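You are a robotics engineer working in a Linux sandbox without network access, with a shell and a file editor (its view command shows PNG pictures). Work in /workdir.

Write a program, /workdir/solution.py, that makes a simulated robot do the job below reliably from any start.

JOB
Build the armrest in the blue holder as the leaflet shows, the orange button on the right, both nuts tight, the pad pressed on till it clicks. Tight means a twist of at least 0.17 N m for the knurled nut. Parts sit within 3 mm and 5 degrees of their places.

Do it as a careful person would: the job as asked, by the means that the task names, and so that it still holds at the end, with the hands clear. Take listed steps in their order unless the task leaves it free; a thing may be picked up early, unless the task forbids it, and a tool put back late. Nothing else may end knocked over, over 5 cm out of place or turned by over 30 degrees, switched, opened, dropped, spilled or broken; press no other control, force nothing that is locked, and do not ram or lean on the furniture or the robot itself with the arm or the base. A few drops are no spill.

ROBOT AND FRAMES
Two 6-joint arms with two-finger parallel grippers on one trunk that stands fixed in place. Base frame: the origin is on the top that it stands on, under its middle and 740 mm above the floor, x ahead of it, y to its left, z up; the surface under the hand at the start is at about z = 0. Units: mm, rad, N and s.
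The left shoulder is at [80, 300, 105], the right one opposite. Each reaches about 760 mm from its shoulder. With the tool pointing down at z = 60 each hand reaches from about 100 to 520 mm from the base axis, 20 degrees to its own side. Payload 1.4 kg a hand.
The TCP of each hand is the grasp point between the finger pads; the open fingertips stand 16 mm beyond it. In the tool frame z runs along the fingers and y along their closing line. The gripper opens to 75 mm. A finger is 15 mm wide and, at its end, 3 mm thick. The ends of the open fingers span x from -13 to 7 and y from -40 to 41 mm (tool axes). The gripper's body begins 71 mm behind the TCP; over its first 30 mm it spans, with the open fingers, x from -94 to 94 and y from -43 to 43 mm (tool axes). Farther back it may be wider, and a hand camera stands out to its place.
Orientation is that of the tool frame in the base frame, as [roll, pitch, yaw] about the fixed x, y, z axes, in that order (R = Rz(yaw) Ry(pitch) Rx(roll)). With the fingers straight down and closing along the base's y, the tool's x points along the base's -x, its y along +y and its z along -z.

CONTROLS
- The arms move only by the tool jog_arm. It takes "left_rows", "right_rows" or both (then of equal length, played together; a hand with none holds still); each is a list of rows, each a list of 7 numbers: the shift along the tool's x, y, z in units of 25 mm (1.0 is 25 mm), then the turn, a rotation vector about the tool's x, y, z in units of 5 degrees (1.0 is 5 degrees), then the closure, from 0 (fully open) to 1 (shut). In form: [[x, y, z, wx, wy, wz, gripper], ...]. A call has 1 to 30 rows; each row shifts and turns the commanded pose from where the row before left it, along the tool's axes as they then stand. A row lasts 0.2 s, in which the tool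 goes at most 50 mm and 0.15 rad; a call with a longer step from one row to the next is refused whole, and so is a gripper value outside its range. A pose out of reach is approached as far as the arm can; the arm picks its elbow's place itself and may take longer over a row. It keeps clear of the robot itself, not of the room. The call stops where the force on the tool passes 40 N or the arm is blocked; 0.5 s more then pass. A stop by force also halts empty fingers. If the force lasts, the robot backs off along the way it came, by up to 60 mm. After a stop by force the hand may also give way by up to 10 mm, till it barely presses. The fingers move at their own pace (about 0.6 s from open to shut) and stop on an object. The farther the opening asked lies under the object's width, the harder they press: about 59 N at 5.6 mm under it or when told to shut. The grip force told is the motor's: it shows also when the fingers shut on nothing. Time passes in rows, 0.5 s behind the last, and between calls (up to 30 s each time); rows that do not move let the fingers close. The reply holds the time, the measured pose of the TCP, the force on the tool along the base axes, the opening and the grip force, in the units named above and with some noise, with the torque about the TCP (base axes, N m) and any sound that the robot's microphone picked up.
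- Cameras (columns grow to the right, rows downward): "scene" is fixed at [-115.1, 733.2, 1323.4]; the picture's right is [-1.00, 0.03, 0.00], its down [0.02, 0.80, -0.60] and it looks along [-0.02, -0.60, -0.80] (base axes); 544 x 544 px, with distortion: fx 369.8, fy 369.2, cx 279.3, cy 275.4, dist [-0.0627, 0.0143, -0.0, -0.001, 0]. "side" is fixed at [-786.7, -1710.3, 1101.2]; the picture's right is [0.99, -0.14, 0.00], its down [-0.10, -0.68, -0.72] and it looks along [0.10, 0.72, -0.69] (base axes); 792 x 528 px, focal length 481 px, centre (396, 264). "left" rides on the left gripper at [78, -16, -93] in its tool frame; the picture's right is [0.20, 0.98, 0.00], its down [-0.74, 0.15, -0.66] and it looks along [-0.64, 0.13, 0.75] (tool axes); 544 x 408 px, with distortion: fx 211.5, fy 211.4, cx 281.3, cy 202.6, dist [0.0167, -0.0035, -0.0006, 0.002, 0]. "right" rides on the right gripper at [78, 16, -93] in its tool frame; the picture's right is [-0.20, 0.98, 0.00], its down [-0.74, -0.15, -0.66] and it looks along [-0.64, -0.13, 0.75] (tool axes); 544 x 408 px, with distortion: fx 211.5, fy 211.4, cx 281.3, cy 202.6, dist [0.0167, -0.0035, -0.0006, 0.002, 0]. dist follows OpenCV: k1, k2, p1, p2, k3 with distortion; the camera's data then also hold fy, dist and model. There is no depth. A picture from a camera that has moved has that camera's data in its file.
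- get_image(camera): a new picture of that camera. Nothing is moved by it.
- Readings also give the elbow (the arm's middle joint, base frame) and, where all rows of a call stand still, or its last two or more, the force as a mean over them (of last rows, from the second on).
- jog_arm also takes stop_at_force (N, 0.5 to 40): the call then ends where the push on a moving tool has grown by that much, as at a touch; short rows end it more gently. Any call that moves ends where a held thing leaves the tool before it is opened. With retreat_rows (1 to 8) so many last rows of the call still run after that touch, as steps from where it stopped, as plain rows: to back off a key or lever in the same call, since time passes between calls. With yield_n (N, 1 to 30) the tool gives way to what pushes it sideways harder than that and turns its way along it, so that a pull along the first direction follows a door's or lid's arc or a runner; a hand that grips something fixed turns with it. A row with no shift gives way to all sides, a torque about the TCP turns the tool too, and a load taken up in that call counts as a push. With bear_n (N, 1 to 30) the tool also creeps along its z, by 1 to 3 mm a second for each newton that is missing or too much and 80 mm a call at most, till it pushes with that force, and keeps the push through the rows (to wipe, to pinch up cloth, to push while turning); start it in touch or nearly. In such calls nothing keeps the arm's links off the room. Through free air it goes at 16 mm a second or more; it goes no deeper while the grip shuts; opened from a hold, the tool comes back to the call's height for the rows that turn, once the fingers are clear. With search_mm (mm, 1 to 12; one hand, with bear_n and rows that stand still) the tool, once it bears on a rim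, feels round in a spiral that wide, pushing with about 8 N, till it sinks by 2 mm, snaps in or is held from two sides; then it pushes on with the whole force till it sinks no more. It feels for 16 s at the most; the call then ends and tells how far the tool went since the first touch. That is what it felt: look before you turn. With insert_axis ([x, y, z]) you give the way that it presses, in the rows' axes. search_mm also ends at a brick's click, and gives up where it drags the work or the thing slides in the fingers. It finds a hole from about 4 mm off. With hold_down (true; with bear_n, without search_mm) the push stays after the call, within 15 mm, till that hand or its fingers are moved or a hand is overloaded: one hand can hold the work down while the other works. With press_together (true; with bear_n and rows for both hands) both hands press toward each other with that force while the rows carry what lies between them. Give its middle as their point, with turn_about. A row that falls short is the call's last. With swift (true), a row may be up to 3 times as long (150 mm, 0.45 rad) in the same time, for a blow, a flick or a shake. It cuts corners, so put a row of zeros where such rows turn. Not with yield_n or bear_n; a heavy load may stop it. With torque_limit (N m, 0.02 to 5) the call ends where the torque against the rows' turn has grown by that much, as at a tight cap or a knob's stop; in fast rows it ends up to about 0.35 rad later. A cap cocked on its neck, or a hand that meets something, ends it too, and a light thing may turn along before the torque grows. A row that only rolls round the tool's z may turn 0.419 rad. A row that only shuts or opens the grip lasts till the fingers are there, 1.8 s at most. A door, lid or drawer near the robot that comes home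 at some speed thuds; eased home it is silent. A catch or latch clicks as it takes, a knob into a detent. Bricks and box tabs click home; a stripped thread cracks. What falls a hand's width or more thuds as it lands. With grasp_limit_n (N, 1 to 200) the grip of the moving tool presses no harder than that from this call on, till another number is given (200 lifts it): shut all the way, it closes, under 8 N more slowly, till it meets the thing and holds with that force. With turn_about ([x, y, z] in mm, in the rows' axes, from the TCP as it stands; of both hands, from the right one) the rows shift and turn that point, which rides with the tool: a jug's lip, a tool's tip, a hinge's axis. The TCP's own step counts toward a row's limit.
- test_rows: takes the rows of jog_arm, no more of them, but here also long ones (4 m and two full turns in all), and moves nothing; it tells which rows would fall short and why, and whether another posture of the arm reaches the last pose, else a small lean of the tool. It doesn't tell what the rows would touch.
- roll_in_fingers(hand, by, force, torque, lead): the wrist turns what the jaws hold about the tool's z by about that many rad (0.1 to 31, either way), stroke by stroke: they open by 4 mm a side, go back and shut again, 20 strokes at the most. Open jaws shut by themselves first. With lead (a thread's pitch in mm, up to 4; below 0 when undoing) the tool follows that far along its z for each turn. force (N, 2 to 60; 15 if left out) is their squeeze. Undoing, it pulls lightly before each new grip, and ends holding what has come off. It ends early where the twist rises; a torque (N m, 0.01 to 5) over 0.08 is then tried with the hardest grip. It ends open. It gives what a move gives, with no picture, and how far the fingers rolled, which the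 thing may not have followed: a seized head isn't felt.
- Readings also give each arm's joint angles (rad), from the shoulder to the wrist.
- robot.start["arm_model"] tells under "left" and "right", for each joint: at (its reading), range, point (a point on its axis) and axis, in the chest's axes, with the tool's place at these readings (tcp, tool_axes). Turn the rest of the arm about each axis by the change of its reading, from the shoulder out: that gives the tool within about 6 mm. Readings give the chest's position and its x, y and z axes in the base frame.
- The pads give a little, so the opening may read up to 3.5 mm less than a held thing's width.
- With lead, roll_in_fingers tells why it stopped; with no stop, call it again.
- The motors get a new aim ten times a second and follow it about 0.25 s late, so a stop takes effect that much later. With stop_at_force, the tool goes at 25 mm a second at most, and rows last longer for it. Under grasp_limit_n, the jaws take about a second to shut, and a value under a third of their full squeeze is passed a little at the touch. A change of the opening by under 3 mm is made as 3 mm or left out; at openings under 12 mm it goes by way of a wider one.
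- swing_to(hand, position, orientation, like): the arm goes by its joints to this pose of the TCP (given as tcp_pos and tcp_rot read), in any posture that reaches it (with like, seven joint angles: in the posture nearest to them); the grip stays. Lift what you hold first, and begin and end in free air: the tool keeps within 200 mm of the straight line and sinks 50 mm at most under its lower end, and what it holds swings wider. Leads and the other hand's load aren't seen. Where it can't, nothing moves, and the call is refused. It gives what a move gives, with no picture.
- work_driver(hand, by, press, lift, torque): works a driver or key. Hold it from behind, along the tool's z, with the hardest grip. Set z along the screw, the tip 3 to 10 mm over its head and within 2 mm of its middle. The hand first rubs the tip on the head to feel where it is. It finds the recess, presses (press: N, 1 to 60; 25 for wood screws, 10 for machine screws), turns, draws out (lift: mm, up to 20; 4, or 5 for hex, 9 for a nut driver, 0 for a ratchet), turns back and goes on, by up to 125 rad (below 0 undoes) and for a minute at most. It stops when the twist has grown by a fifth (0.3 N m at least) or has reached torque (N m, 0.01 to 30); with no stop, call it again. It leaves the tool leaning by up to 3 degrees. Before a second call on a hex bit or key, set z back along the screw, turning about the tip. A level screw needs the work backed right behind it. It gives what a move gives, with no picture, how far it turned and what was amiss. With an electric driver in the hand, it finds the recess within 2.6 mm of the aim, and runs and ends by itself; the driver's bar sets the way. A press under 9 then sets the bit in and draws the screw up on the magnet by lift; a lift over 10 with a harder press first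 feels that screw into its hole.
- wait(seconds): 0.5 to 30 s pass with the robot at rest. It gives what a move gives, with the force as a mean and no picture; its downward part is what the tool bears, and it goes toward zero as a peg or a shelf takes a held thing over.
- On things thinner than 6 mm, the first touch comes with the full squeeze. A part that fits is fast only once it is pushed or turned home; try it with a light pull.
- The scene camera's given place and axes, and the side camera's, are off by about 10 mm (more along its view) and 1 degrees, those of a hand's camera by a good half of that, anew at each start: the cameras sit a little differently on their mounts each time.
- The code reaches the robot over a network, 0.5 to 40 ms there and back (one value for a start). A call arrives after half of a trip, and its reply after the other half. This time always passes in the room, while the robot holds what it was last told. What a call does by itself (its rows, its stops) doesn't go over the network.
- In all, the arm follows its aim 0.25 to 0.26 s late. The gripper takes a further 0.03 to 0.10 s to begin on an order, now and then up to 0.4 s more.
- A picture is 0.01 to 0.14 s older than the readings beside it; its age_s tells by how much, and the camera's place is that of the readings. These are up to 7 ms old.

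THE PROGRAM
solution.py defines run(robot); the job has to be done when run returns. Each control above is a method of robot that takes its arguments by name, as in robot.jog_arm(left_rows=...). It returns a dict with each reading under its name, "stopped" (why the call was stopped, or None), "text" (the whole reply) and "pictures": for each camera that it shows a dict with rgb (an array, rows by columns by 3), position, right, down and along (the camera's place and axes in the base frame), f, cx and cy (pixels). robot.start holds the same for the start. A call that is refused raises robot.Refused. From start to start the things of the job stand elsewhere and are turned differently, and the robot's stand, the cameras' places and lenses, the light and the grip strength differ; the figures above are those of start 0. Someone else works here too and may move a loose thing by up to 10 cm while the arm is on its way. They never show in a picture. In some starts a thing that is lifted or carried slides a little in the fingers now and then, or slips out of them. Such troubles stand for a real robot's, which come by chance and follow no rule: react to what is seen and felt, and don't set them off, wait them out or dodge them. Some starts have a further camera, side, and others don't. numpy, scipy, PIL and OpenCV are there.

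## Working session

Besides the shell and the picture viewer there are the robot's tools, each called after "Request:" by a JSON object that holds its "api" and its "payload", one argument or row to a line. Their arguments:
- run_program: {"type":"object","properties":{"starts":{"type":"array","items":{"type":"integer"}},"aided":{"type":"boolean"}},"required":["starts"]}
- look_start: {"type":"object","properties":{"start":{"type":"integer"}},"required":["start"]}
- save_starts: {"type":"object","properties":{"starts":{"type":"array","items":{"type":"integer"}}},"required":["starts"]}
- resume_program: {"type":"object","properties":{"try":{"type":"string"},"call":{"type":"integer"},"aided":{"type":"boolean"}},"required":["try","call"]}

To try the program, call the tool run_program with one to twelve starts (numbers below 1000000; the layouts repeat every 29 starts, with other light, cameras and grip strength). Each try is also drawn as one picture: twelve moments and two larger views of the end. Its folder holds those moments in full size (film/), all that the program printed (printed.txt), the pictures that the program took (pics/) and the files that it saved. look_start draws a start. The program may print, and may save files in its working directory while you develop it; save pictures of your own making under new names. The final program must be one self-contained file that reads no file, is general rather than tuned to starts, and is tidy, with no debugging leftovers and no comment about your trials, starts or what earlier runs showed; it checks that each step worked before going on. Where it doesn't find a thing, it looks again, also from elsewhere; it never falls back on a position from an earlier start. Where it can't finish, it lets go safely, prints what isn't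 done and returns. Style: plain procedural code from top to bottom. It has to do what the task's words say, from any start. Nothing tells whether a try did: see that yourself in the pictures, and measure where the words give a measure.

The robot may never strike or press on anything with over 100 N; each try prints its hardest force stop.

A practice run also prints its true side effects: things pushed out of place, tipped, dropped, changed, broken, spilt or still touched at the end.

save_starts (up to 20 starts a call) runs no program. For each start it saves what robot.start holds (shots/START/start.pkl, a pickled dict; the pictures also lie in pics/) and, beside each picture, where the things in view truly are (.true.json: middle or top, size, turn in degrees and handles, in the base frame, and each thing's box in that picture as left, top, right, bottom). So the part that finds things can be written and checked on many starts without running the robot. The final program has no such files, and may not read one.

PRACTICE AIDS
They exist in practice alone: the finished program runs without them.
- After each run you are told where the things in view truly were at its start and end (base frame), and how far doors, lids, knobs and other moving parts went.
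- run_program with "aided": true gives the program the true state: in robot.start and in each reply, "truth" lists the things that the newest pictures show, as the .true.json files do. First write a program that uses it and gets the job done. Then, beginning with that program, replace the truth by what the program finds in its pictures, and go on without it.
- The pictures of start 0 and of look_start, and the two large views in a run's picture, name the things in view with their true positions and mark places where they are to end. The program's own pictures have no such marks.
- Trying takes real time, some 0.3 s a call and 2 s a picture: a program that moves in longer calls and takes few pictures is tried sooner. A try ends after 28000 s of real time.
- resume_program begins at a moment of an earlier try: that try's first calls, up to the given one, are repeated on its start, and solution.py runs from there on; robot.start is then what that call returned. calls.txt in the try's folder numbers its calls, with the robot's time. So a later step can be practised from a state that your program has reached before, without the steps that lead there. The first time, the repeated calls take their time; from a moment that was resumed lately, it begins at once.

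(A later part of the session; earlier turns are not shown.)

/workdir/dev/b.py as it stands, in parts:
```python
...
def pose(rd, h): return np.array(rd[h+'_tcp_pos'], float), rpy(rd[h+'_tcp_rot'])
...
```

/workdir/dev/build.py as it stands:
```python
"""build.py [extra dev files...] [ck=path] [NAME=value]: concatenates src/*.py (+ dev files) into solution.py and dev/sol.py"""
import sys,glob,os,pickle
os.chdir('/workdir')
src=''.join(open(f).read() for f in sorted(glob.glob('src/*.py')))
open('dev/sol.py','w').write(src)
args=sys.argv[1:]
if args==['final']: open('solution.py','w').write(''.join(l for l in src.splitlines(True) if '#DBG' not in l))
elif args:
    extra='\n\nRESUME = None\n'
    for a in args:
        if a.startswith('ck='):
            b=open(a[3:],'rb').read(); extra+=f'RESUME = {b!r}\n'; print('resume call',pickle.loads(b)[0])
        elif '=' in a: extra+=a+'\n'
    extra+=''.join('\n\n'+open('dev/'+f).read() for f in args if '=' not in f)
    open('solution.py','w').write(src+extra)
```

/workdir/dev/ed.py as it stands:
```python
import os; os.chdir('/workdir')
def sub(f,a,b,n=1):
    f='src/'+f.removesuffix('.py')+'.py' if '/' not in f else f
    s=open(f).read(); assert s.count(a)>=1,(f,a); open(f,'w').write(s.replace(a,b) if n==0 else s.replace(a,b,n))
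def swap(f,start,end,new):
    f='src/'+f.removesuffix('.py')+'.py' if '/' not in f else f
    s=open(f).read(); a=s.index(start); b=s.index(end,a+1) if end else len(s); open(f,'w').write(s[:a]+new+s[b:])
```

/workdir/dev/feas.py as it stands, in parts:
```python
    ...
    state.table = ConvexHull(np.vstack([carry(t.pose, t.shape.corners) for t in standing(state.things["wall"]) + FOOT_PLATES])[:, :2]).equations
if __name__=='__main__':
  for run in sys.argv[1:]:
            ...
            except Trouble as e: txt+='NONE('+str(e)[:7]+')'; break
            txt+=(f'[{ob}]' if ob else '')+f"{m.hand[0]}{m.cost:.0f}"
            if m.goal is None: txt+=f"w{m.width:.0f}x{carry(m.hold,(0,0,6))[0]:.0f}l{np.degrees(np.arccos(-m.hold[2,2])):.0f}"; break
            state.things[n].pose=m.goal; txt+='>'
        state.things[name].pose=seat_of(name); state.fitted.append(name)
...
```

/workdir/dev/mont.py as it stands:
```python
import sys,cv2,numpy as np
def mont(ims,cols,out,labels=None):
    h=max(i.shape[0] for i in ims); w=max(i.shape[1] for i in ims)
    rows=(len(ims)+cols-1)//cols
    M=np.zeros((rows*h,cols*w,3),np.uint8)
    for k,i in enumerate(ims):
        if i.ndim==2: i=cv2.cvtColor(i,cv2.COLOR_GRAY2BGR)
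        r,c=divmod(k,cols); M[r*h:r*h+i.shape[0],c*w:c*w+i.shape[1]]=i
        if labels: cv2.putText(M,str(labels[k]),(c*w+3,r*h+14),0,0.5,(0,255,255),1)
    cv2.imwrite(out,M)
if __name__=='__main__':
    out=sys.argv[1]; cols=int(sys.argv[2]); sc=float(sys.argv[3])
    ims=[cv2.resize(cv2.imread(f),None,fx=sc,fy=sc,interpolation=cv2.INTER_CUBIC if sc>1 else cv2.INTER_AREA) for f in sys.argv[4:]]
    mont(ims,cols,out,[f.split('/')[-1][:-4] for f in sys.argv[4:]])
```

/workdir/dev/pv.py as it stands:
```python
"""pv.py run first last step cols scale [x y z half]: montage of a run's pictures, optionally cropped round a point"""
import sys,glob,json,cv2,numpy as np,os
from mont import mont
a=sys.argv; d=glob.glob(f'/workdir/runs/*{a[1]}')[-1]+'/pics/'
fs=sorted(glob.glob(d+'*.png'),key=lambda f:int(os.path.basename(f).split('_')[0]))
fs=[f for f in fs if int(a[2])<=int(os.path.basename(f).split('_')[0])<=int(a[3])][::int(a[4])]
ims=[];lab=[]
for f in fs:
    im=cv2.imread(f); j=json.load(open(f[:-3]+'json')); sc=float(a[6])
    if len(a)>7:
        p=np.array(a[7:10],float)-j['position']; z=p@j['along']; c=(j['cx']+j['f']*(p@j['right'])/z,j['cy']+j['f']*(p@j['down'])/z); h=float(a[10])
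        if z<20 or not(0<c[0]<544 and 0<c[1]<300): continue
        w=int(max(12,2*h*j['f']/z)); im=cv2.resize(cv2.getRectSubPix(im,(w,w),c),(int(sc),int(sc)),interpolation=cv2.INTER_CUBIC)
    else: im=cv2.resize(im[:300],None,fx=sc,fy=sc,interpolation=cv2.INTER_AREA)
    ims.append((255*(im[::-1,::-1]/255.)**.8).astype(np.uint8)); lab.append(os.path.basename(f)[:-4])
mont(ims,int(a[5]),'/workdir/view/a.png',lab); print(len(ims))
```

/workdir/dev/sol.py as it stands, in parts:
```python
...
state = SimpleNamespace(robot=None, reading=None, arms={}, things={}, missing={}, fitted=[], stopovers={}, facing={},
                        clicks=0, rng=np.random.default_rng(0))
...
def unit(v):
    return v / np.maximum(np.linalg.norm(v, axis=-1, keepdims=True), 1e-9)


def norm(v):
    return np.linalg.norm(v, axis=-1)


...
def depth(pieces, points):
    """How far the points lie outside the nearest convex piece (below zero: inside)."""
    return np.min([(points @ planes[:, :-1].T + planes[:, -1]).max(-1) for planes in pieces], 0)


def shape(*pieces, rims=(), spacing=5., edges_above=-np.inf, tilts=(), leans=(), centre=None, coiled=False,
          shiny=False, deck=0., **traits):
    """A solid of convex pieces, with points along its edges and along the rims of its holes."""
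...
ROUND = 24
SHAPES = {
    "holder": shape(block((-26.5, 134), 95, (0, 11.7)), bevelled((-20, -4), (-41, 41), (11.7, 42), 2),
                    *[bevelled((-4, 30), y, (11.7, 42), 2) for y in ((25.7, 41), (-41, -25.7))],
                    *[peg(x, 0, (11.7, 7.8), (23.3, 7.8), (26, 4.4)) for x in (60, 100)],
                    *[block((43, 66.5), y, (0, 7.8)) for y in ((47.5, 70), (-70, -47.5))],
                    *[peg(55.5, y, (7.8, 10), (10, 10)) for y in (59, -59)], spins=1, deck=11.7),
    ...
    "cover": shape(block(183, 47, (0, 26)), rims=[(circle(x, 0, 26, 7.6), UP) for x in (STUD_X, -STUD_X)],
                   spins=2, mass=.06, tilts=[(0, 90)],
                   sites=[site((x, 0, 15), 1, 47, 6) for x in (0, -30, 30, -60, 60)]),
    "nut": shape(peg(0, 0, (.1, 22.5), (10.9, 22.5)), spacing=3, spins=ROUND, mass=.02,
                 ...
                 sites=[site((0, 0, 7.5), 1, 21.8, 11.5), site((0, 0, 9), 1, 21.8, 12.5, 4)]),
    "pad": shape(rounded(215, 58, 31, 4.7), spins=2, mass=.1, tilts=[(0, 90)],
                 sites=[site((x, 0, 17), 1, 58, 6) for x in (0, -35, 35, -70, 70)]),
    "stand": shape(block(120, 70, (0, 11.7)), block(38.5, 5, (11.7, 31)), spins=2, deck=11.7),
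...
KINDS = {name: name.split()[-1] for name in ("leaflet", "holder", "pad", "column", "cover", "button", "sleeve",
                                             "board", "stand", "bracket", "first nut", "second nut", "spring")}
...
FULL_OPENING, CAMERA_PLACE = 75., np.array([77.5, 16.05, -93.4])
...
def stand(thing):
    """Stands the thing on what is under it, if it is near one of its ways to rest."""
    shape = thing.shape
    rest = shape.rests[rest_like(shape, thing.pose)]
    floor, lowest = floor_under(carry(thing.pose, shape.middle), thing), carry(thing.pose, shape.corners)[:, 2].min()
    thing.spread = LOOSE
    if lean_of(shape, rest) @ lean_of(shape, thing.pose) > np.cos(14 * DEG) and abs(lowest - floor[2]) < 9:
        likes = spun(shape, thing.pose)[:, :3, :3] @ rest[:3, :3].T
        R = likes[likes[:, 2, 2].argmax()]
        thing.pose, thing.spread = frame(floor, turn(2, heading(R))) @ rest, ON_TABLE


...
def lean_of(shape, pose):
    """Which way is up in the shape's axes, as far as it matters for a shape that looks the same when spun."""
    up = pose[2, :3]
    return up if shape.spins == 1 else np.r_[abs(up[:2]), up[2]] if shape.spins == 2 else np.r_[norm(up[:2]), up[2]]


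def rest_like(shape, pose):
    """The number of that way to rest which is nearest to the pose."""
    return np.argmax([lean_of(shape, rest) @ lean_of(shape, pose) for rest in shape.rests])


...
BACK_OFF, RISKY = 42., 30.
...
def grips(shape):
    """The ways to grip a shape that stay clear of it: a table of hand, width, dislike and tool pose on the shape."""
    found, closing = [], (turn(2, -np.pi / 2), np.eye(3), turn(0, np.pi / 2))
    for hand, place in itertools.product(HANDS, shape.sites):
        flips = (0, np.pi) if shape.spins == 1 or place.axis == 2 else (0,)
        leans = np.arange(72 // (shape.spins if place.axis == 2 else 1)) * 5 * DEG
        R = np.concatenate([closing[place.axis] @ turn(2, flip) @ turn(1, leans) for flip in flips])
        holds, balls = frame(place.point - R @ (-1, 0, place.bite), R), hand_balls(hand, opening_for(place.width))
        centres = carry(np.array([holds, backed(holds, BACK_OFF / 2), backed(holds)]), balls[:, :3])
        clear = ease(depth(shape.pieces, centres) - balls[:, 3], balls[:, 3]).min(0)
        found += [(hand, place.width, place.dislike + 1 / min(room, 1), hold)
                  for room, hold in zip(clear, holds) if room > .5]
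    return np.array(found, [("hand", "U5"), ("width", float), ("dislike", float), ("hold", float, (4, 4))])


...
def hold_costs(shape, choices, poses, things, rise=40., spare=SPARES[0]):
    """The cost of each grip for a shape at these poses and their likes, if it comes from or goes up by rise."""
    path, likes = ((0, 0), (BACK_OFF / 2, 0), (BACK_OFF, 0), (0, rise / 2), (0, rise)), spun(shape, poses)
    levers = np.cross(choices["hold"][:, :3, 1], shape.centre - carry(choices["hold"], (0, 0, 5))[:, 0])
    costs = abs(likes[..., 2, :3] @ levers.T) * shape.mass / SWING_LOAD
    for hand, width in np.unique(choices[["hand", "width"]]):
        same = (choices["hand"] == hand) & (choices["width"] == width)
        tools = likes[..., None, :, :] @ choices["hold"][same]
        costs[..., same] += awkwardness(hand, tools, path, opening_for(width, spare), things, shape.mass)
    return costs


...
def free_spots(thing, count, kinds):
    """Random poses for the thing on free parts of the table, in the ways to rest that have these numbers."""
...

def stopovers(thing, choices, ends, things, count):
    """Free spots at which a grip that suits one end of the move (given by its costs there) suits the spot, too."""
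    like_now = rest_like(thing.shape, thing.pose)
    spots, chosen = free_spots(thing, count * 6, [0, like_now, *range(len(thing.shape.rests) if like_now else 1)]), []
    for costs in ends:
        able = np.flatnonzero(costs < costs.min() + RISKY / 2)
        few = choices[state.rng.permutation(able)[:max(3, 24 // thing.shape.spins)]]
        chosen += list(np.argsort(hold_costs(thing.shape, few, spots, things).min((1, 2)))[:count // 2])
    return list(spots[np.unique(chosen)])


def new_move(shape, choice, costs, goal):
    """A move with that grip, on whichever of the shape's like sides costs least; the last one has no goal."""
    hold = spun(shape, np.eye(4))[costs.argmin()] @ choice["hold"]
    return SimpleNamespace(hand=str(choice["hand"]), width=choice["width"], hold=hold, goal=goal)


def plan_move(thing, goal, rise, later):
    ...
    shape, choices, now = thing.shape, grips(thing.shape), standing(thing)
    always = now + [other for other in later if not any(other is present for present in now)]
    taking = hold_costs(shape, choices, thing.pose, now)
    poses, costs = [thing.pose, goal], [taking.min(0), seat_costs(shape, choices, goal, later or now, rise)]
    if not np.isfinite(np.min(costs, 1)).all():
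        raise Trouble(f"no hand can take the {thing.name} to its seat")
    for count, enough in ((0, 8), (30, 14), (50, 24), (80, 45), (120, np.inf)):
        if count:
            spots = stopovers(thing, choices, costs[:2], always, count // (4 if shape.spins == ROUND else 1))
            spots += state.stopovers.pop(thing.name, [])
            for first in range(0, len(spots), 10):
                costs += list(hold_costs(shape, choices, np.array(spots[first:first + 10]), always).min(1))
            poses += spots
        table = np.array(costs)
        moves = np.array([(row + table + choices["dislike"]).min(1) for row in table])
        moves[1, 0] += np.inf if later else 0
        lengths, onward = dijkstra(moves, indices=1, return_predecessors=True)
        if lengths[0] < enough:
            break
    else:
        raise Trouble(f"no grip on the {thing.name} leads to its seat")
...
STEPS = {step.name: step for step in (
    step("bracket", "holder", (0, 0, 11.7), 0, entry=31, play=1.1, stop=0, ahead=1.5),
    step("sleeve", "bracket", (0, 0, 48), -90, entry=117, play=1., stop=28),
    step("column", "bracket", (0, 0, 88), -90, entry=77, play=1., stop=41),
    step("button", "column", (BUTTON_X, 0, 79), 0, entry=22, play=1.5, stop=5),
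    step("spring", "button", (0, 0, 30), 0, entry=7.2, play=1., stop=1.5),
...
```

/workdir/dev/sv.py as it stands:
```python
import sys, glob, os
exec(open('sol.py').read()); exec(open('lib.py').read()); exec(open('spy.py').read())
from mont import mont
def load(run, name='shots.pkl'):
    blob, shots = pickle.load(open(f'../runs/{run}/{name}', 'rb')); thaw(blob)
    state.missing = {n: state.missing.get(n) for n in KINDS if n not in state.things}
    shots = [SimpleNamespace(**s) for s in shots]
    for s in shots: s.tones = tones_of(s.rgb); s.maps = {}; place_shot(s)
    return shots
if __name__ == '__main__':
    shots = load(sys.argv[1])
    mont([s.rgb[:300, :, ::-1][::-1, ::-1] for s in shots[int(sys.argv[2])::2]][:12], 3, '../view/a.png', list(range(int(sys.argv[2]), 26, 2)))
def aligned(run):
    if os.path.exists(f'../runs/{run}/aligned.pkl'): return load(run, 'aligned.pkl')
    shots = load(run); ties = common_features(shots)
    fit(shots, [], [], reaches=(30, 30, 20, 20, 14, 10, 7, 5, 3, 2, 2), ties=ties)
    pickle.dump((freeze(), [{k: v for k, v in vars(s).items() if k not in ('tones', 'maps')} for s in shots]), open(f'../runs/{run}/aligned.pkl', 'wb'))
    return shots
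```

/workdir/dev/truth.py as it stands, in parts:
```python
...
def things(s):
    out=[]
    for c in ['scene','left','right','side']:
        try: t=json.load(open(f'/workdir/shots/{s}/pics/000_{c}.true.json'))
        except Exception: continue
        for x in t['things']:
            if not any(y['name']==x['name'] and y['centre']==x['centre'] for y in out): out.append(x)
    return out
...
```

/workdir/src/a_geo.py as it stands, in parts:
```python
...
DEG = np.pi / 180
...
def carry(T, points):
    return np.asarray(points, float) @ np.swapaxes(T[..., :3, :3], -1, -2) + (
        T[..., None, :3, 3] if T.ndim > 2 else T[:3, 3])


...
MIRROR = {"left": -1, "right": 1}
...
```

```bash
cd /workdir/dev; export OPENBLAS_NUM_THREADS=1; cat > e.py <<'E'
from ed import *
swap('g_plan','def stopovers(','def new_move','''def stopovers(thing, choices, ends, things, count, tipped):
    """Free spots at which a grip that suits one end of the move (given by its costs there) suits the spot, too.

    An upright thing stays upright unless it may be tipped.
    """
    like_now, chosen = rest_like(thing.shape, thing.pose), []
    spots = free_spots(thing, count * 6, [0, like_now, *range(len(thing.shape.rests) if like_now or tipped else 1)])
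    for costs in ends:
        able = np.flatnonzero(costs < costs.min() + RISKY / 2)
        few = choices[state.rng.permutation(able)[:max(3, 24 // thing.shape.spins)]]
        chosen += list(np.argsort(hold_costs(thing.shape, few, spots, things).min((1, 2)))[:count // 2])
    return list(spots[np.unique(chosen)])


''')
sub('g_plan','''            spots = stopovers(thing, choices, costs[:2], always, count // (4 if shape.spins == ROUND else 1))
''','''            wanted = count // (4 if shape.spins == ROUND else 1)
            spots = stopovers(thing, choices, costs[:2], always, wanted, tipped=count > 50)
''')
sub('dev/feas.py',"if __name__=='__main__':","""_dij=dijkstra
def dijkstra(*a,**k):
    r=_dij(*a,**k); state.cost=r[0][0]; return r
if __name__=='__main__':""")
sub('dev/feas.py','{m.cost:.0f}','{state.cost:.0f}')
sub('dev/feas.py',"txt+='>'","txt+='>' if m.goal[2,2]>.99 else f'>T{rest_like(state.things[n].shape,m.goal)}>'")
E
python e.py; python build.py; (timeout 500 python feas.py 055_start192 &  timeout 500 python feas.py 055_start198; wait)
```

```text
Traceback (most recent call last):
  File "/workdir/dev/feas.py", line 25, in <module>
    txt+=(f'[{ob}]' if ob else '')+f"{m.hand[0]}{state.cost:.0f}"
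                                                 ^^^^^^^^^^
AttributeError: 'types.SimpleNamespace' object has no attribute 'cost'
Traceback (most recent call last):
  File "/workdir/dev/feas.py", line 25, in <module>
    txt+=(f'[{ob}]' if ob else '')+f"{m.hand[0]}{state.cost:.0f}"
                                                 ^^^^^^^^^^
AttributeError: 'types.SimpleNamespace' object has no attribute 'cost'
```

```bash
cd /workdir/dev; sed -n 1,1230p ../runs/054_start198/calls.txt | awk '$1>1085' | awk '{printf "%s:%s:%s ", $1, $2, substr($4,1,3)}'; echo; ls ../runs/054_start198/pics | grep png | sort -n | tail -120 | tr '\n' ' '
```

```text
1086:2635.6:get 1087:2641.6:jog 1088:2641.8:get 1089:2644.3:jog 1090:2644.5:get 1091:2646.0:jog 1092:2646.2:get 1093:2655.5:jog 1094:2664.0:jog 1095:2667.5:jog 1096:2667.7:get 1097:2669.7:jog 1098:2669.8:get 1099:2671.6:jog 1100:2671.8:get 1101:2675.0:jog 1102:2675.2:get 1103:2677.2:jog 1104:2677.3:get 1105:2680.5:jog 1106:2680.7:get 1107:2683.1:jog 1108:2683.2:get 1109:2685.3:jog 1110:2685.5:get 1111:2691.6:jog 1112:2700.8:jog 1113:2701.0:get 1114:2703.0:jog 1115:2703.2:get 1116:2705.0:jog 1117:2705.2:get 1118:2707.4:jog 1119:2707.6:get 1120:2714.8:jog 1121:2715.1:get 1122:2717.8:jog 1123:2718.0:get 1124:2719.8:jog 1125:2720.0:get 1126:2721.6:jog 1127:2721.8:get 1128:2731.8:jog 1129:2736.5:jog 1130:2736.7:get 1131:2743.7:jog 1132:2743.9:get 1133:2746.9:jog 1134:2747.1:get 1135:2748.9:jog 1136:2749.1:get 1137:2752.1:jog 1138:2752.3:get 1139:2755.7:jog 1140:2755.9:get 1141:2759.1:jog 1142:2759.3:get 1143:2766.7:jog 1144:2770.8:jog 1145:2770.9:get 1146:2778.1:jog 1147:2784.8:jog 1148:2786.3:jog 1149:2786.5:get 1150:2788.5:jog 1151:2788.6:get 1152:2795.6:jog 1153:2799.7:jog 1154:2804.3:jog 1155:2804.5:get 1156:2806.2:jog 1157:2806.4:get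 1158:2809.0:jog 1159:2809.2:get 1160:2811.6:jog 1161:2811.8:get 1162:2813.6:jog 1163:2813.8:get 1164:2820.1:jog 1165:2820.3:get 1166:2826.6:jog 1167:2827.0:get 1168:2834.0:jog 1169:2834.1:get 1170:2836.3:jog 1171:2836.5:get 1172:2839.8:jog 1173:2840.0:get 1174:2849.9:jog 1175:2857.2:jog 1176:2857.4:get 1177:2861.7:jog 1178:2861.9:get 1179:2863.9:jog 1180:2864.0:get 1181:2866.1:jog 1182:2866.2:get 1183:2869.0:jog 1184:2869.3:get 1185:2876.4:jog 1186:2877.5:jog 1187:2877.7:get 1188:2884.9:jog 1189:2890.0:jog 1190:2890.2:get 1191:2893.0:jog 1192:2893.2:get 1193:2895.2:jog 1194:2895.3:get 1195:2898.4:jog 1196:2898.6:get 1197:2900.4:jog 1198:2900.6:get 1199:2904.4:jog 1200:2904.6:get 1201:2911.4:jog 1202:2911.6:get 1203:2916.1:jog 1204:2921.7:jog 1205:2921.9:get 1206:2925.1:jog 1207:2925.3:get 1208:2927.2:jog 1209:2927.4:get 1210:2929.4:jog 1211:2929.6:get 1212:2934.8:jog 1213:2935.0:get 1214:2940.9:jog 1215:2941.0:get 1216:2945.7:jog 1217:2945.8:get 1218:2950.3:jog 1219:2950.5:get 1220:2952.3:jog 1221:2952.5:get 1222:2956.7:jog 1223:2956.9:get 1224:2958.7:jog 1225:2958.9:get 1226:2960.9:jog 1227:2961.1:get 1228:2963.1:jog 1229:2964.3:get 1230:2974.4:jog 
1025_left.png 1027_left.png 1029_left.png 1031_left.png 1033_left.png 1035_left.png 1037_left.png 1039_left.png 1041_left.png 1044_right.png 1046_right.png 1048_right.png 1050_right.png 1052_right.png 1054_right.png 1056_right.png 1058_right.png 1061_right.png 1065_right.png 1069_left.png 1071_left.png 1073_left.png 1075_left.png 1078_left.png 1080_left.png 1082_left.png 1084_left.png 1086_left.png 1088_left.png 1090_left.png 1092_left.png 1094_left.png 1097_right.png 1099_right.png 1101_right.png 1103_right.png 1105_right.png 1108_right.png 1112_right.png 1114_right.png 1116_right.png 1118_right.png 1120_right.png 1122_right.png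 1124_right.png 1127_right.png 1129_right.png 1131_right.png 1136_left.png 1138_left.png 1140_left.png 1142_left.png 1144_left.png 1147_right.png 1149_right.png 1151_right.png 1153_right.png 1155_right.png 1160_left.png 1162_left.png 1164_left.png 1166_left.png 1168_left.png 1170_left.png 1172_left.png 1174_left.png 1177_right.png 1179_right.png 1181_right.png 1183_right.png 1185_right.png 1187_right.png 1189_right.png 1191_right.png 1194_left.png 1196_left.png 1198_left.png 1200_left.png 1202_left.png 1204_left.png 1206_left.png 1209_left.png 1213_left.png 1215_left.png 1220_right.png 1222_right.png 1224_right.png 1226_right.png 1228_right.png 1230_right.png 1232_right.png 1234_right.png 1236_right.png 1238_right.png 1241_left.png 1243_left.png 1245_left.png 1247_left.png 1249_left.png 1252_left.png 1255_left.png 1257_left.png 1259_left.png 1261_left.png 1263_left.png 1265_left.png 1267_left.png 1270_right.png 1272_right.png 1274_right.png 1276_right.png 1278_right.png 1280_right.png 1283_right.png 1285_right.png 1287_right.png 1289_right.png 1291_right.png 1293_right.png 1295_right.png 
```

```bash
cd /workdir/dev; export OPENBLAS_NUM_THREADS=1; python - <<'E'
from ed import *
sub('dev/feas.py',"if __name__=='__main__':","import sv; sv.dijkstra=dijkstra\nif __name__=='__main__':")
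E
cd /workdir/dev; (timeout 500 python feas.py 055_start192 &  timeout 500 python feas.py 055_start198; wait); ls ../runs/054_start198/pics | grep png | sort -n | awk -F_ '$1>880 && $1<1030' | tr '\n' ' '; python pv.py 054_start198 900 1010 1 6 .5
```

```text
24 [ 259. -164.] bra:r5w6x-0l35 sle:r9>r5w54x-0l35 col:r8>l4w40x2l50 but:r7w28x0l70 spr:r5w11x1l40 cov:l4w47x1l45 fir:r6w22x-3l30/r85 sec:r5w22x1l35/l95 pad:r11>l8w58x-1l45 45s 269
18 [ 271. -200.] bra:[button]r11>T1>l13>r6w6x-0l30 sle:l5w24x10l45 col:r20>T2>l16>l12w40x-53l55 but:l4w28x-1l60 spr:r5w11x4l35 cov:r14>l11w47x-61l45 fir:r11>r8w22x-5l40/r65 sec:r6w22x1l30/l105 pad:r18>l14w58x-71l45 121s 193
881_left.png 883_left.png 885_left.png 887_left.png 891_right.png 893_right.png 895_right.png 897_right.png 899_right.png 901_right.png 903_right.png 905_right.png 909_left.png 911_left.png 913_left.png 915_left.png 917_left.png 919_left.png 922_left.png 924_left.png 926_left.png 929_left.png 932_right.png 934_right.png 936_right.png 938_right.png 940_right.png 943_right.png 945_right.png 947_right.png 949_right.png 951_right.png 953_right.png 955_right.png 957_right.png 963_left.png 965_left.png 967_left.png 969_left.png 971_left.png 974_right.png 976_right.png 979_right.png 981_right.png 983_right.png 987_left.png 989_left.png 991_left.png 993_left.png 995_left.png 997_left.png 999_left.png 1001_left.png 1004_right.png 1007_right.png 1009_right.png 1012_right.png 1014_right.png 1016_right.png 1018_right.png 1020_right.png 1023_left.png 1025_left.png 1027_left.png 1029_left.png 47
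```

View /workdir/view/a.png

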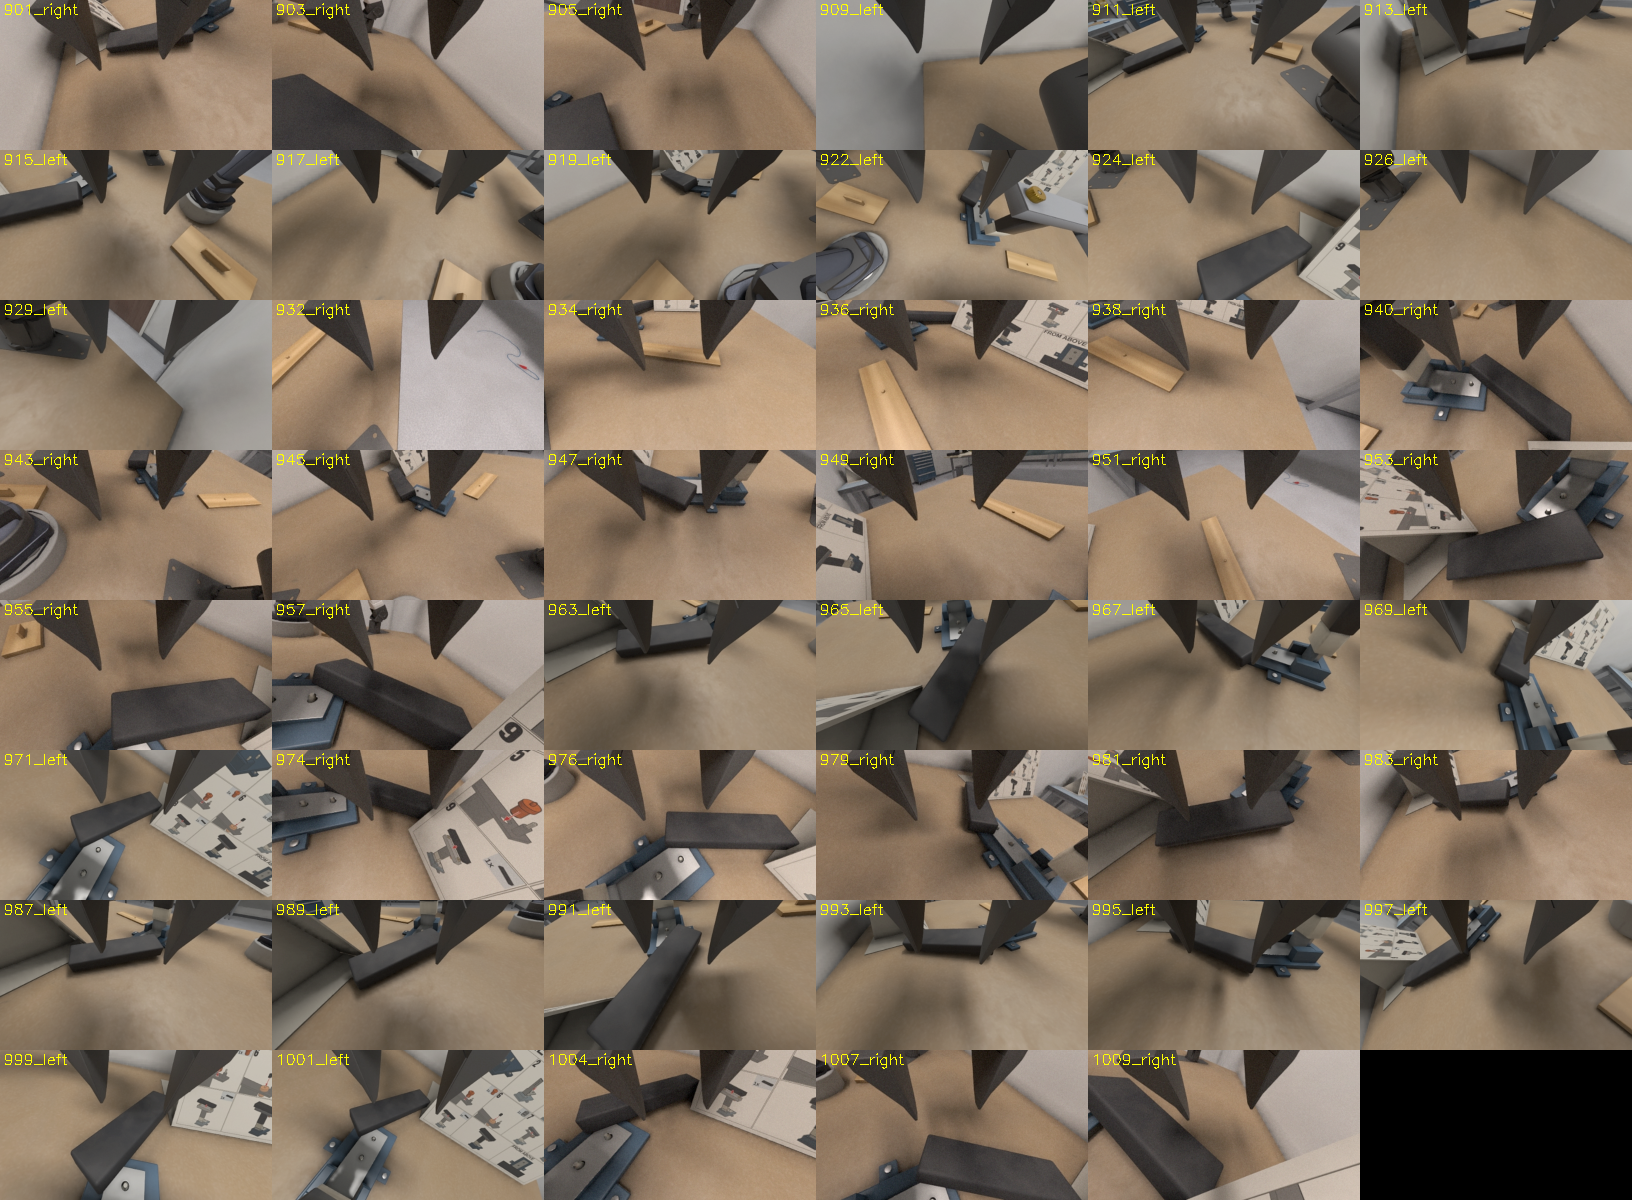

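```bash
cd /workdir/dev; ls ../runs/054_start198/pics | grep png | sort -n | awk -F_ '$1>690 && $1<882' | tr '\n' ' '; python pv.py 054_start198 735 850 1 6 .5
```

```text
770_right.png 772_right.png 774_right.png 777_right.png 779_right.png 783_right.png 785_right.png 795_left.png 797_left.png 799_left.png 801_left.png 803_left.png 808_left.png 809_left.png 813_left.png 815_left.png 825_left.png 828_left.png 830_left.png 832_left.png 834_left.png 838_left.png 839_left.png 842_left.png 849_left.png 851_left.png 853_left.png 855_left.png 857_left.png 860_right.png 862_right.png 864_right.png 866_right.png 868_right.png 873_left.png 875_left.png 877_left.png 879_left.png 881_left.png 25
```

View /workdir/view/a.png

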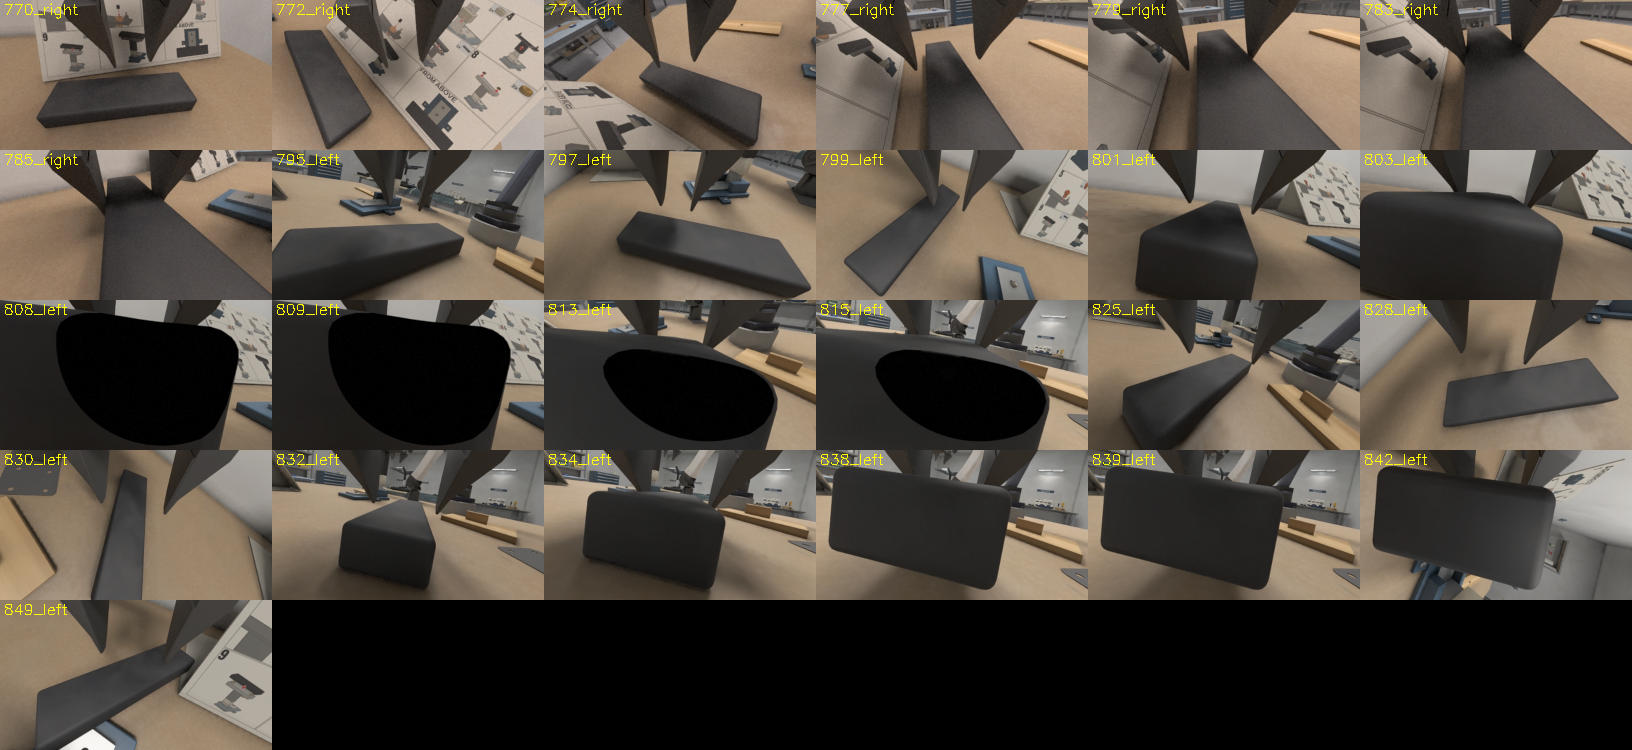

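```bash
cd /workdir/dev; export OPENBLAS_NUM_THREADS=1; cat > e.py <<'E'
from ed import *
sub('g_plan','''        found += [(hand, place.width, place.dislike + 1 / min(room, 1), hold)
                  for room, hold in zip(clear, holds) if room > .5]
''','''        from_camera = depth(shape.pieces, carry(holds, CAMERA_PLACE * (1, MIRROR[hand], 1))[:, 0])
        dislikes = place.dislike + np.interp(from_camera, (45, 60, 75), (RISKY, 6, 0))  # too close to be seen well
        found += [(hand, place.width, dislike + 1 / min(room, 1), hold)
                  for room, dislike, hold in zip(clear, dislikes, holds) if room > .5]
''')
sub('f_find','''    """Stands the thing on what is under it, if it is near one of its ways to rest."""
    shape = thing.shape
''','''    """Stands the thing on what is under it, if it is near one of its ways to rest and does not lean."""
    shape, up = thing.shape, lean_of(thing.shape, thing.pose)
''')
sub('f_find','''    if lean_of(shape, rest) @ lean_of(shape, thing.pose) > np.cos(14 * DEG) and abs(lowest - floor[2]) < 9:
''','''    leaning = max([np.cos(14 * DEG)] + [lean_of(shape, lean) @ up for lean in shape.leans])
    if lean_of(shape, rest) @ up > leaning and abs(lowest - floor[2]) < 9:
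''')
sub('c_parts','''                   spins=2, mass=.06, tilts=[(0, 90)],
''','''                   spins=2, mass=.06, tilts=[(0, 90)], leans=[(1, 6), (1, 14), (0, 18)],
''')
sub('c_parts','''spins=2, mass=.1, tilts=[(0, 90)],
''','''spins=2, mass=.1, tilts=[(0, 90)], leans=[(1, 6), (1, 14), (0, 16)],
''')
sub('dev/feas.py','''            if m.goal is None:''','''            near=depth(state.things[n].shape.pieces,carry(m.hold,CAMERA_PLACE*(1,MIRROR[m.hand],1))[None])[0]
            if near<75: txt+=f'(near{near:.0f})'
            if m.goal is None:''')
E
python e.py; python build.py; grep -n "def carry" -A8 ../src/a_geo.py; python - <<'E'
import glob,os
best={}
for f in sorted(glob.glob('../runs/*/ck_survey.pkl')):
    run=f.split('/')[2]; best[int(run.split('start')[1])%29]=run
print(len(best)); L=[best[k] for k in sorted(best)]; print(L)
open('/tmp/L1','w').write(' '.join(L[::2])); open('/tmp/L2','w').write(' '.join(L[1::2]))
E
(nohup python feas.py $(cat /tmp/L1) > /tmp/f1.txt 2>&1 &); (nohup python feas.py $(cat /tmp/L2) > /tmp/f2.txt 2>&1 &); sleep 420; cat /tmp/f1.txt /tmp/f2.txt
```

```text
56:def carry(T, points):
57-    return np.asarray(points, float) @ np.swapaxes(T[..., :3, :3], -1, -2) + (
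58-        T[..., None, :3, 3] if T.ndim > 2 else T[:3, 3])
59-
60-
61-def shifted(T, by):
62-    return frame(T[..., :3, 3] + by, T[..., :3, :3])
63-
64-
29
['048_start174', '049_start175', '049_start176', '043_start148', '049_start120', '049_start150', '043_start151', '048_start123', '043_start153', '043_start154', '043_start155', '043_start156', '044_start157', '049_start129', '044_start159', '045_start160', '044_start161', '044_start162', '055_start192', '045_start164', '055_start194', '045_start166', '049_start167', '045_start168', '055_start198', '049_start170', '048_start171', '049_start172', '048_start173']
0 [278.  -4.] bra:r51>l25w6x0l35 sle:l5w54x-0l45 col:l16(near53)>l7(near58)w56x0l50 but:l3w28x2l40 spr:l3w11x-1l40 cov:r7(near25)w47x29l35 fir:l8w22x-5l45/r100 sec:r9>r5w22x3l35/l100 pad:r6(near22)w58x-1l40 98s 296
2 [ 277. -103.] bra:l41>r21w6x0l45 sle:l5w24x10l45 col:l56>T1>l42(near54)>l31(near36)w40x2l50 but:r4w28x1l50 spr:l48>T1>l4w11x0l80 cov:l4(near34)w47x-1l45 fir:r6w22x-3l35/r80 sec:r9>r5w22x2l35/l110 pad:r11(near28)>l6(near22)w58x-1l40 132s 360
4 [287. -51.] bra:l45w40x-1l40 sle:l7>r4w54x-0l45 col:r49>l8(near54)w56x-0l45 but:l3w28x-2l40 spr:l4w11x-1l35 cov:r8(near33)w47x1l40 fir:r5w22x-2l35/r95 sec:r3w22x-1l40/l110 pad:r10(near19)w58x-1l45 101s 407
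6 [278. 201.] bra:l24(near33)w6x-0l35 sle:l5w54x-0l40 col:l21(near27)>r13w40x53l55 but:r3w28x1l45 spr:l3w11x-2l40 cov:r11w47x-61l45 fir:l5w22x-3l35/r110 sec:l4w22x1l45/l65 pad:r15w58x71l45 67s 407
1 [272.   4.] bra:[button]l7>l44(near32)>r22w6x0l45 sle:r4w54x-0l45 col:r13w40x53l60 but:l3w28x3l35 spr:l3w11x1l40 cov:r7(near33)w47x-1l40 fir:r10>r5w22x4l35/r100 sec:l5w22x-2l35/l105 pad:r5(near22)w58x-1l40 73s 243
3 [263. 198.] bra:l63>l24(near68)w6x-0l35 sle:l6w54x-0l35 col:l22(near24)>r13w40x53l55 but:r3w28x-4l40 spr:l3w11x-5l35 cov:r11w47x61l45 fir:l5w22x-0l35/r100 sec:l5w22x-0l40/l55 pad:r15w58x-71l45 97s 262
5 [281.  93.] bra:l26w6x0l55 sle:l9>l4w54x-0l45 col:l21(near57)>r13w40x53l55 but:r5w28x-4l35 spr:r3w11x-5l40 cov:r7(near33)w47x1l40 fir:r5w22x1l35/r110 sec:l8w22x-4l40/l80 pad:r5(near22)w58x-1l40 67s 262
7 [270. 106.] bra:r22w6x0l55 sle:r5w24x10l45 col:l37(near49)>T1>r24(near54)>r13w40x53l50 but:r3w28x-4l45 spr:l3w11x-3l35 cov:r7(near34)w47x-1l45 fir:r10>l5w22x3l35/r110 sec:l5w22x4l35/l80 pad:r6(near22)w58x1l40 85s 332
```

```bash
cd /workdir/dev; pkill -f feas.py; export OPENBLAS_NUM_THREADS=1; cat > e.py <<'E'
from ed import *
swap('g_plan','        from_camera = depth(','        found += [(hand','''        eyes = carry(holds, [CAMERA_PLACE * (1, MIRROR[hand], 1)])
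        sights = unit(eyes - shape.at[near])
        facing = np.maximum((sights * shape.n1[near]).sum(-1), (sights * shape.n2[near]).sum(-1)).max(1)
        dislikes = place.dislike + np.interp(facing, (.03, .1, .17), (RISKY, 3, 0))  # seen end on, it shows no swing
''')
sub('g_plan','''        flips = (0, np.pi) if shape.spins == 1 or place.axis == 2 else (0,)
''','''        flips = (0, np.pi) if shape.spins == 1 or place.axis == 2 else (0,)
        near = norm(shape.at - place.point) < 45
''')
sub('g_plan','''shape.centre - carry(choices["hold"], (0, 0, 5))[:, 0])''','''shape.centre - carry(choices["hold"], [(0, 0, 5)])[:, 0])''')
sub('g_plan','''            for first in range(0, len(spots), 10):
                costs += list(hold_costs(shape, choices, np.array(spots[first:first + 10]), always).min(1))
''','''            for batch in np.array_split(np.array(spots), len(spots) // 10 + 1):
                tipping = 6 * (thing.pose[2, 2] - batch[:, 2, 2:3]).clip(0)
                costs += list(hold_costs(shape, choices, batch, always).min(1) + tipping)
''')
sub('dev/feas.py','''            if near<75: txt+=f'(near{near:.0f})'\n''','')
E
python e.py; python build.py; python - <<'E'
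from sv import *
for k in STEPS:
    g=grips(SHAPES[KINDS[k]]); d=g['dislike']; print(k,len(g),(d>2.1).sum(),(d>12).sum())
g=grips(SHAPES['pad']); 
for c in g[g['hand']=='left']:
    x=carry(c['hold'],(0,0,6))[0]; l=np.degrees(np.arctan2(-c['hold'][2,0],-c['hold'][2,2]))
    if c['dislike']>1.5 and abs(l)<70: print(round(x),round(l),round(c['dislike'],1),end=' | ')
E
grep -n "carry(" ../src/*.py | grep -E "carry\([a-z_\"\[]*\]?[^,]*, \(" | cut -c1-170
```

```text
bracket 1418 192 12
sleeve 576 0 0
column 868 56 36
button 144 0 0
spring 168 24 0
cover 406 36 28
first nut 288 144 0
second nut 288 144 0
pad 388 46 32
0 65 3.1 | 0 60 31.2 | -1 55 31.1 | -1 50 31.1 | -1 45 31.1 | -1 40 2.7 | -35 65 3.1 | -36 60 31.0 | -36 55 31.0 | -36 50 31.0 | -36 45 31.0 | -36 40 3.0 | ../src/j_nuts.py:12:    lowest = carry(state.things["cover"].pose, (0, 0, 27))[2]
```

```bash
cd /workdir/dev; export OPENBLAS_NUM_THREADS=1; (nohup python feas.py $(cat /tmp/L1) > /tmp/f1.txt 2>&1 &); (nohup python feas.py $(cat /tmp/L2) > /tmp/f2.txt 2>&1 &); sleep 570; cat /tmp/f1.txt /tmp/f2.txt
```

```text
0 [278.  -4.] bra:r9>l4w6x0l35 sle:l5w54x-0l45 col:l9>l5w56x0l55 but:l3w28x2l40 spr:l3w11x-1l40 cov:r7w47x29l35 fir:l8w22x-5l45/r100 sec:r9>r5w22x3l35/l100 pad:r5w58x-1l35 54s 314
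2 [ 277. -103.] bra:r9>l4w6x0l35 sle:l5w24x10l45 col:l11>T1>l7>l4w40x2l50 but:r4w28x1l50 spr:l48>T1>l4w11x0l80 cov:l4w47x-1l40 fir:r5w22x-3l35/r80 sec:r9>r5w22x1l35/l110 pad:r9>l6w58x-1l40 73s 314
4 [287. -51.] bra:l14>r6w6x0l50 sle:l7>r4w54x-0l45 col:r15>l4w40x2l50 but:l3w28x-2l40 spr:l4w11x-1l35 cov:r8w47x1l40 fir:r5w22x-2l35/r95 sec:r3w22x-1l40/l110 pad:r9>l6w58x1l40 60s 314
6 [278. 201.] bra:l5w6x-0l35 sle:l5w54x-0l40 col:l16>r12w40x53l50 but:r3w28x1l45 spr:l3w11x-2l40 cov:r11w47x-61l45 fir:l5w22x-3l35/r110 sec:l4w22x1l45/l65 pad:r14w58x71l45 44s 314
8 [274.  -2.] bra:r10>l4w6x0l30 sle:l4w54x-0l45 col:l18>r4w40x-2l50 but:r3w28x3l40 spr:l4w11x4l40 cov:r7w47x29l35 fir:r5w22x1l35/r100 sec:r3w22x-1l40/l100 pad:r5w58x1l35 40s 314
10 [271. 110.] bra:l6w6x-0l50 sle:l8>l5w54x-0l40 col:l5w40x2l50 but:l7>l3w28x0l35 spr:r3w11x-2l40 cov:l5w47x1l40 fir:l5w22x3l30/r110 sec:l5w22x3l35/l80 pad:r7w58x1l40 46s 314
12 [280. -49.] bra:l11>r5w6x0l45 sle:l4w54x-0l45 col:r5w56x0l60 but:r3w28x-1l40 spr:l4w11x5l40 cov:r8w47x-1l40 fir:l5w22x-3l40/r95 sec:r15>r5w22x0l35/l110 pad:r9>l5w58x1l40 56s 317
14 [268.  92.] bra:l8w6x-0l40 sle:l7>l4w54x-0l45 col:l8>r4w40x-2l50 but:r3w28x4l35 spr:r3w11x-3l35 cov:r7w47x-1l40 fir:r4w22x4l35/r115 sec:r7>T1>r4w22x0l70/l80 pad:r5w58x-1l40 42s 317
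16 [289. -52.] bra:r5w6x0l45 sle:l5w54x-0l45 col:l4w40x2l50 but:l3w28x4l40 spr:l4w11x-3l40 cov:r7>l4w47x-1l40 fir:r8w22x2l40/r95 sec:r3w22x-1l45/l110 pad:r9>l6w58x-1l40 30s 317
18 [ 271. -200.] bra:[button]r21>T1>l23>r5w6x-0l35 sle:l5w24x10l45 col:l19>T2>l15>l12w40x-53l65 but:l3w28x-1l60 spr:r5w11x4l35 cov:r14>l11w47x61l45 fir:r12>r8w22x-4l40/r65 sec:r6w22x1l30/l105 pad:r17>l14w58x71l45 103s 317
1 [272.   4.] bra:[button]l6>l11>r6w6x0l50 sle:r4w54x-0l45 col:l4w40x2l50 but:l3w28x3l35 spr:l3w11x1l40 cov:r7w47x-1l40 fir:r9>l5w22x-4l35/r100 sec:l5w22x-2l35/l105 pad:r6w58x-1l40 48s 169
3 [263. 198.] bra:l24>l6w6x-0l35 sle:l6w54x-0l35 col:l16>r12w40x53l50 but:r3w28x-4l40 spr:l3w11x-5l35 cov:r11w47x61l45 fir:l5w22x-0l35/r100 sec:l5w22x-0l40/l55 pad:r14w58x-71l45 74s 221
5 [281.  93.] bra:l5w6x0l55 sle:l9>l4w54x-0l45 col:l8>r4w40x-2l50 but:r5w28x-4l35 spr:r3w11x-5l40 cov:r7w47x1l40 fir:r5w22x1l35/r110 sec:l8w22x-4l40/l80 pad:r5w58x-1l40 52s 221
7 [270. 106.] bra:r5w6x0l55 sle:r5w24x10l45 col:l14>T1>l11>l5w40x2l50 but:r3w28x-4l45 spr:l3w11x-3l35 cov:r8w47x-1l40 fir:r10>r5w22x-1l35/r110 sec:l5w22x4l35/l80 pad:r6w58x1l40 53s 235
9 [274.  94.] bra:r20w40x-1l40 sle:l8>l5w54x-0l40 col:l13>l8>r4w40x-1l45 but:l7>l3w28x-0l40 spr:l3w11x2l40 cov:r7w47x1l40 fir:r5w22x-4l35/r110 sec:l6w22x-3l35/l80 pad:r5w58x-1l40 63s 235
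11 [265.  -0.] bra:l10>r6w6x0l65 sle:r4w54x-0l45 col:l11>T1>l8>l4w40x2l50 but:r3w28x-3l35 spr:r3w11x1l40 cov:r7w47x29l35 fir:l9w22x-3l55/r105 sec:r18>T1>l4w22x0l60/l105 pad:r4w58x1l35 61s 235
13 [275. 101.] bra:l13>r9w6x0l55 sle:l7>l4w54x-0l45 col:l16>T2>l11>l7>r4w40x-2l50 but:l3w28x2l40 spr:l3w11x1l40 cov:r7w47x-1l40 fir:r3w22x0l45/r115 sec:r3w22x-1l50/l80 pad:r6w58x-1l40 63s 239
15 [269.  45.] bra:r4w6x0l30 sle:r5w54x-0l45 col:l4w40x2l50 but:r3w28x-4l50 spr:l3w11x4l40 cov:r7w47x-1l40 fir:r9>r5w22x4l35/r110 sec:r5w22x-0l40/l90 pad:r4w58x-1l35 33s 239
17 [275.   1.] bra:l58>r4w6x0l30 sle:r5w24x-10l45 col:l4w40x2l50 but:r4w28x-4l50 spr:r4w11x-0l35 cov:r10>l4w47x-1l40 fir:r6w22x-0l30/r100 sec:r5w22x-4l35/l100 pad:r6w58x-1l40 60s 309
19 [274.   2.] bra:r4w6x0l35 sle:l8>l4w54x-0l45 col:r4w40x-2l50 but:r3w28x1l40 spr:l3w11x4l35 cov:r7w47x-1l40 fir:l8w22x-5l45/r100 sec:l5w22x4l35/l105 pad:r6w58x-1l40 43s 309
```

```bash
sleep 200; pgrep -f feas.py; tail -n +11 /tmp/f1.txt /tmp/f2.txt
```

```text
==> /tmp/f1.txt <==
20 [277. 101.] bra:r8w6x0l60 sle:l6w54x-0l35 col:r4w40x-2l50 but:r4w28x1l50 spr:- cov:r4w47x1l40 fir:l5w22x3l35/r110 sec:- pad:r6w58x1l40 21s 317
22 [280.  -2.] bra:r10>l4w6x0l30 sle:l4w54x-0l45 col:r12w40x53l65 but:r3w28x-1l40 spr:r3w11x5l40 cov:l4w47x1l40 fir:r5w22x4l35/r100 sec:l5w22x-3l35/l100 pad:r6w58x-1l40 40s 317
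24 [ 259. -164.] bra:r5w6x-0l35 sle:r8>r5w54x-0l35 col:r8>l4w40x2l50 but:r7w28x0l70 spr:r5w11x1l40 cov:l9w47x31l40 fir:r5w22x-3l30/r85 sec:r5w22x1l35/l95 pad:r16>l12w58x-36l40 60s 317
26 [270.  99.] bra:l4w6x0l35 sle:l4w54x-0l45 col:l9>r4w40x-2l50 but:r3w28x2l35 spr:l3w11x-5l40 cov:r7w47x1l40 fir:l5w22x3l35/r115 sec:l8w22x-4l45/l80 pad:r5w58x1l40 47s 317
28 [ 277. -105.] bra:l4w6x0l35 sle:r5w24x10l45 col:l10>r5w40x-2l50 but:r4w28x-1l50 spr:l4w11x5l40 cov:r7w47x-29l35 fir:r9>r5w22x2l35/r80 sec:r5w22x4l35/l110 pad:r16>l13w58x36l40 69s 325

==> /tmp/f2.txt <==
21 [285.   2.] bra:l10>l5w6x0l35 sle:r4w54x-0l40 col:r12w40x53l65 but:r4w28x-4l50 spr:r4w11x2l40 cov:r8w47x1l40 fir:r4w22x0l45/r100 sec:r5w22x-3l35/l100 pad:r6w58x-1l40 37s 309
23 [280.  -2.] bra:[column]r7>l13>r9>l4w6x0l35 sle:l4w54x-0l45 col:l4w40x2l50 but:l3w28x1l35 spr:l3w11x-1l40 cov:r7w47x1l40 fir:l5w22x-4l35/r100 sec:r10>r5w22x-3l35/l100 pad:r6w58x-1l40 55s 309
25 [275. -89.] bra:l4w6x0l30 sle:r5w24x10l45 col:l8>l4w40x1l45 but:r7>l3w28x-2l40 spr:l3w11x5l40 cov:r7>l4w47x1l40 fir:r8w22x1l40/r80 sec:r5w22x3l35/l115 pad:r8>l5w58x-1l35 52s 309
27 [274. 100.] bra:l4w6x0l35 sle:l8w24x9l35 col:l7>r4w40x-2l50 but:r3w28x-1l40 spr:r3w11x2l40 cov:r7w47x1l40 fir:r9>r5w22x-1l35/r115 sec:l6w22x3l35/l80 pad:r6w58x1l40 50s 309
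```

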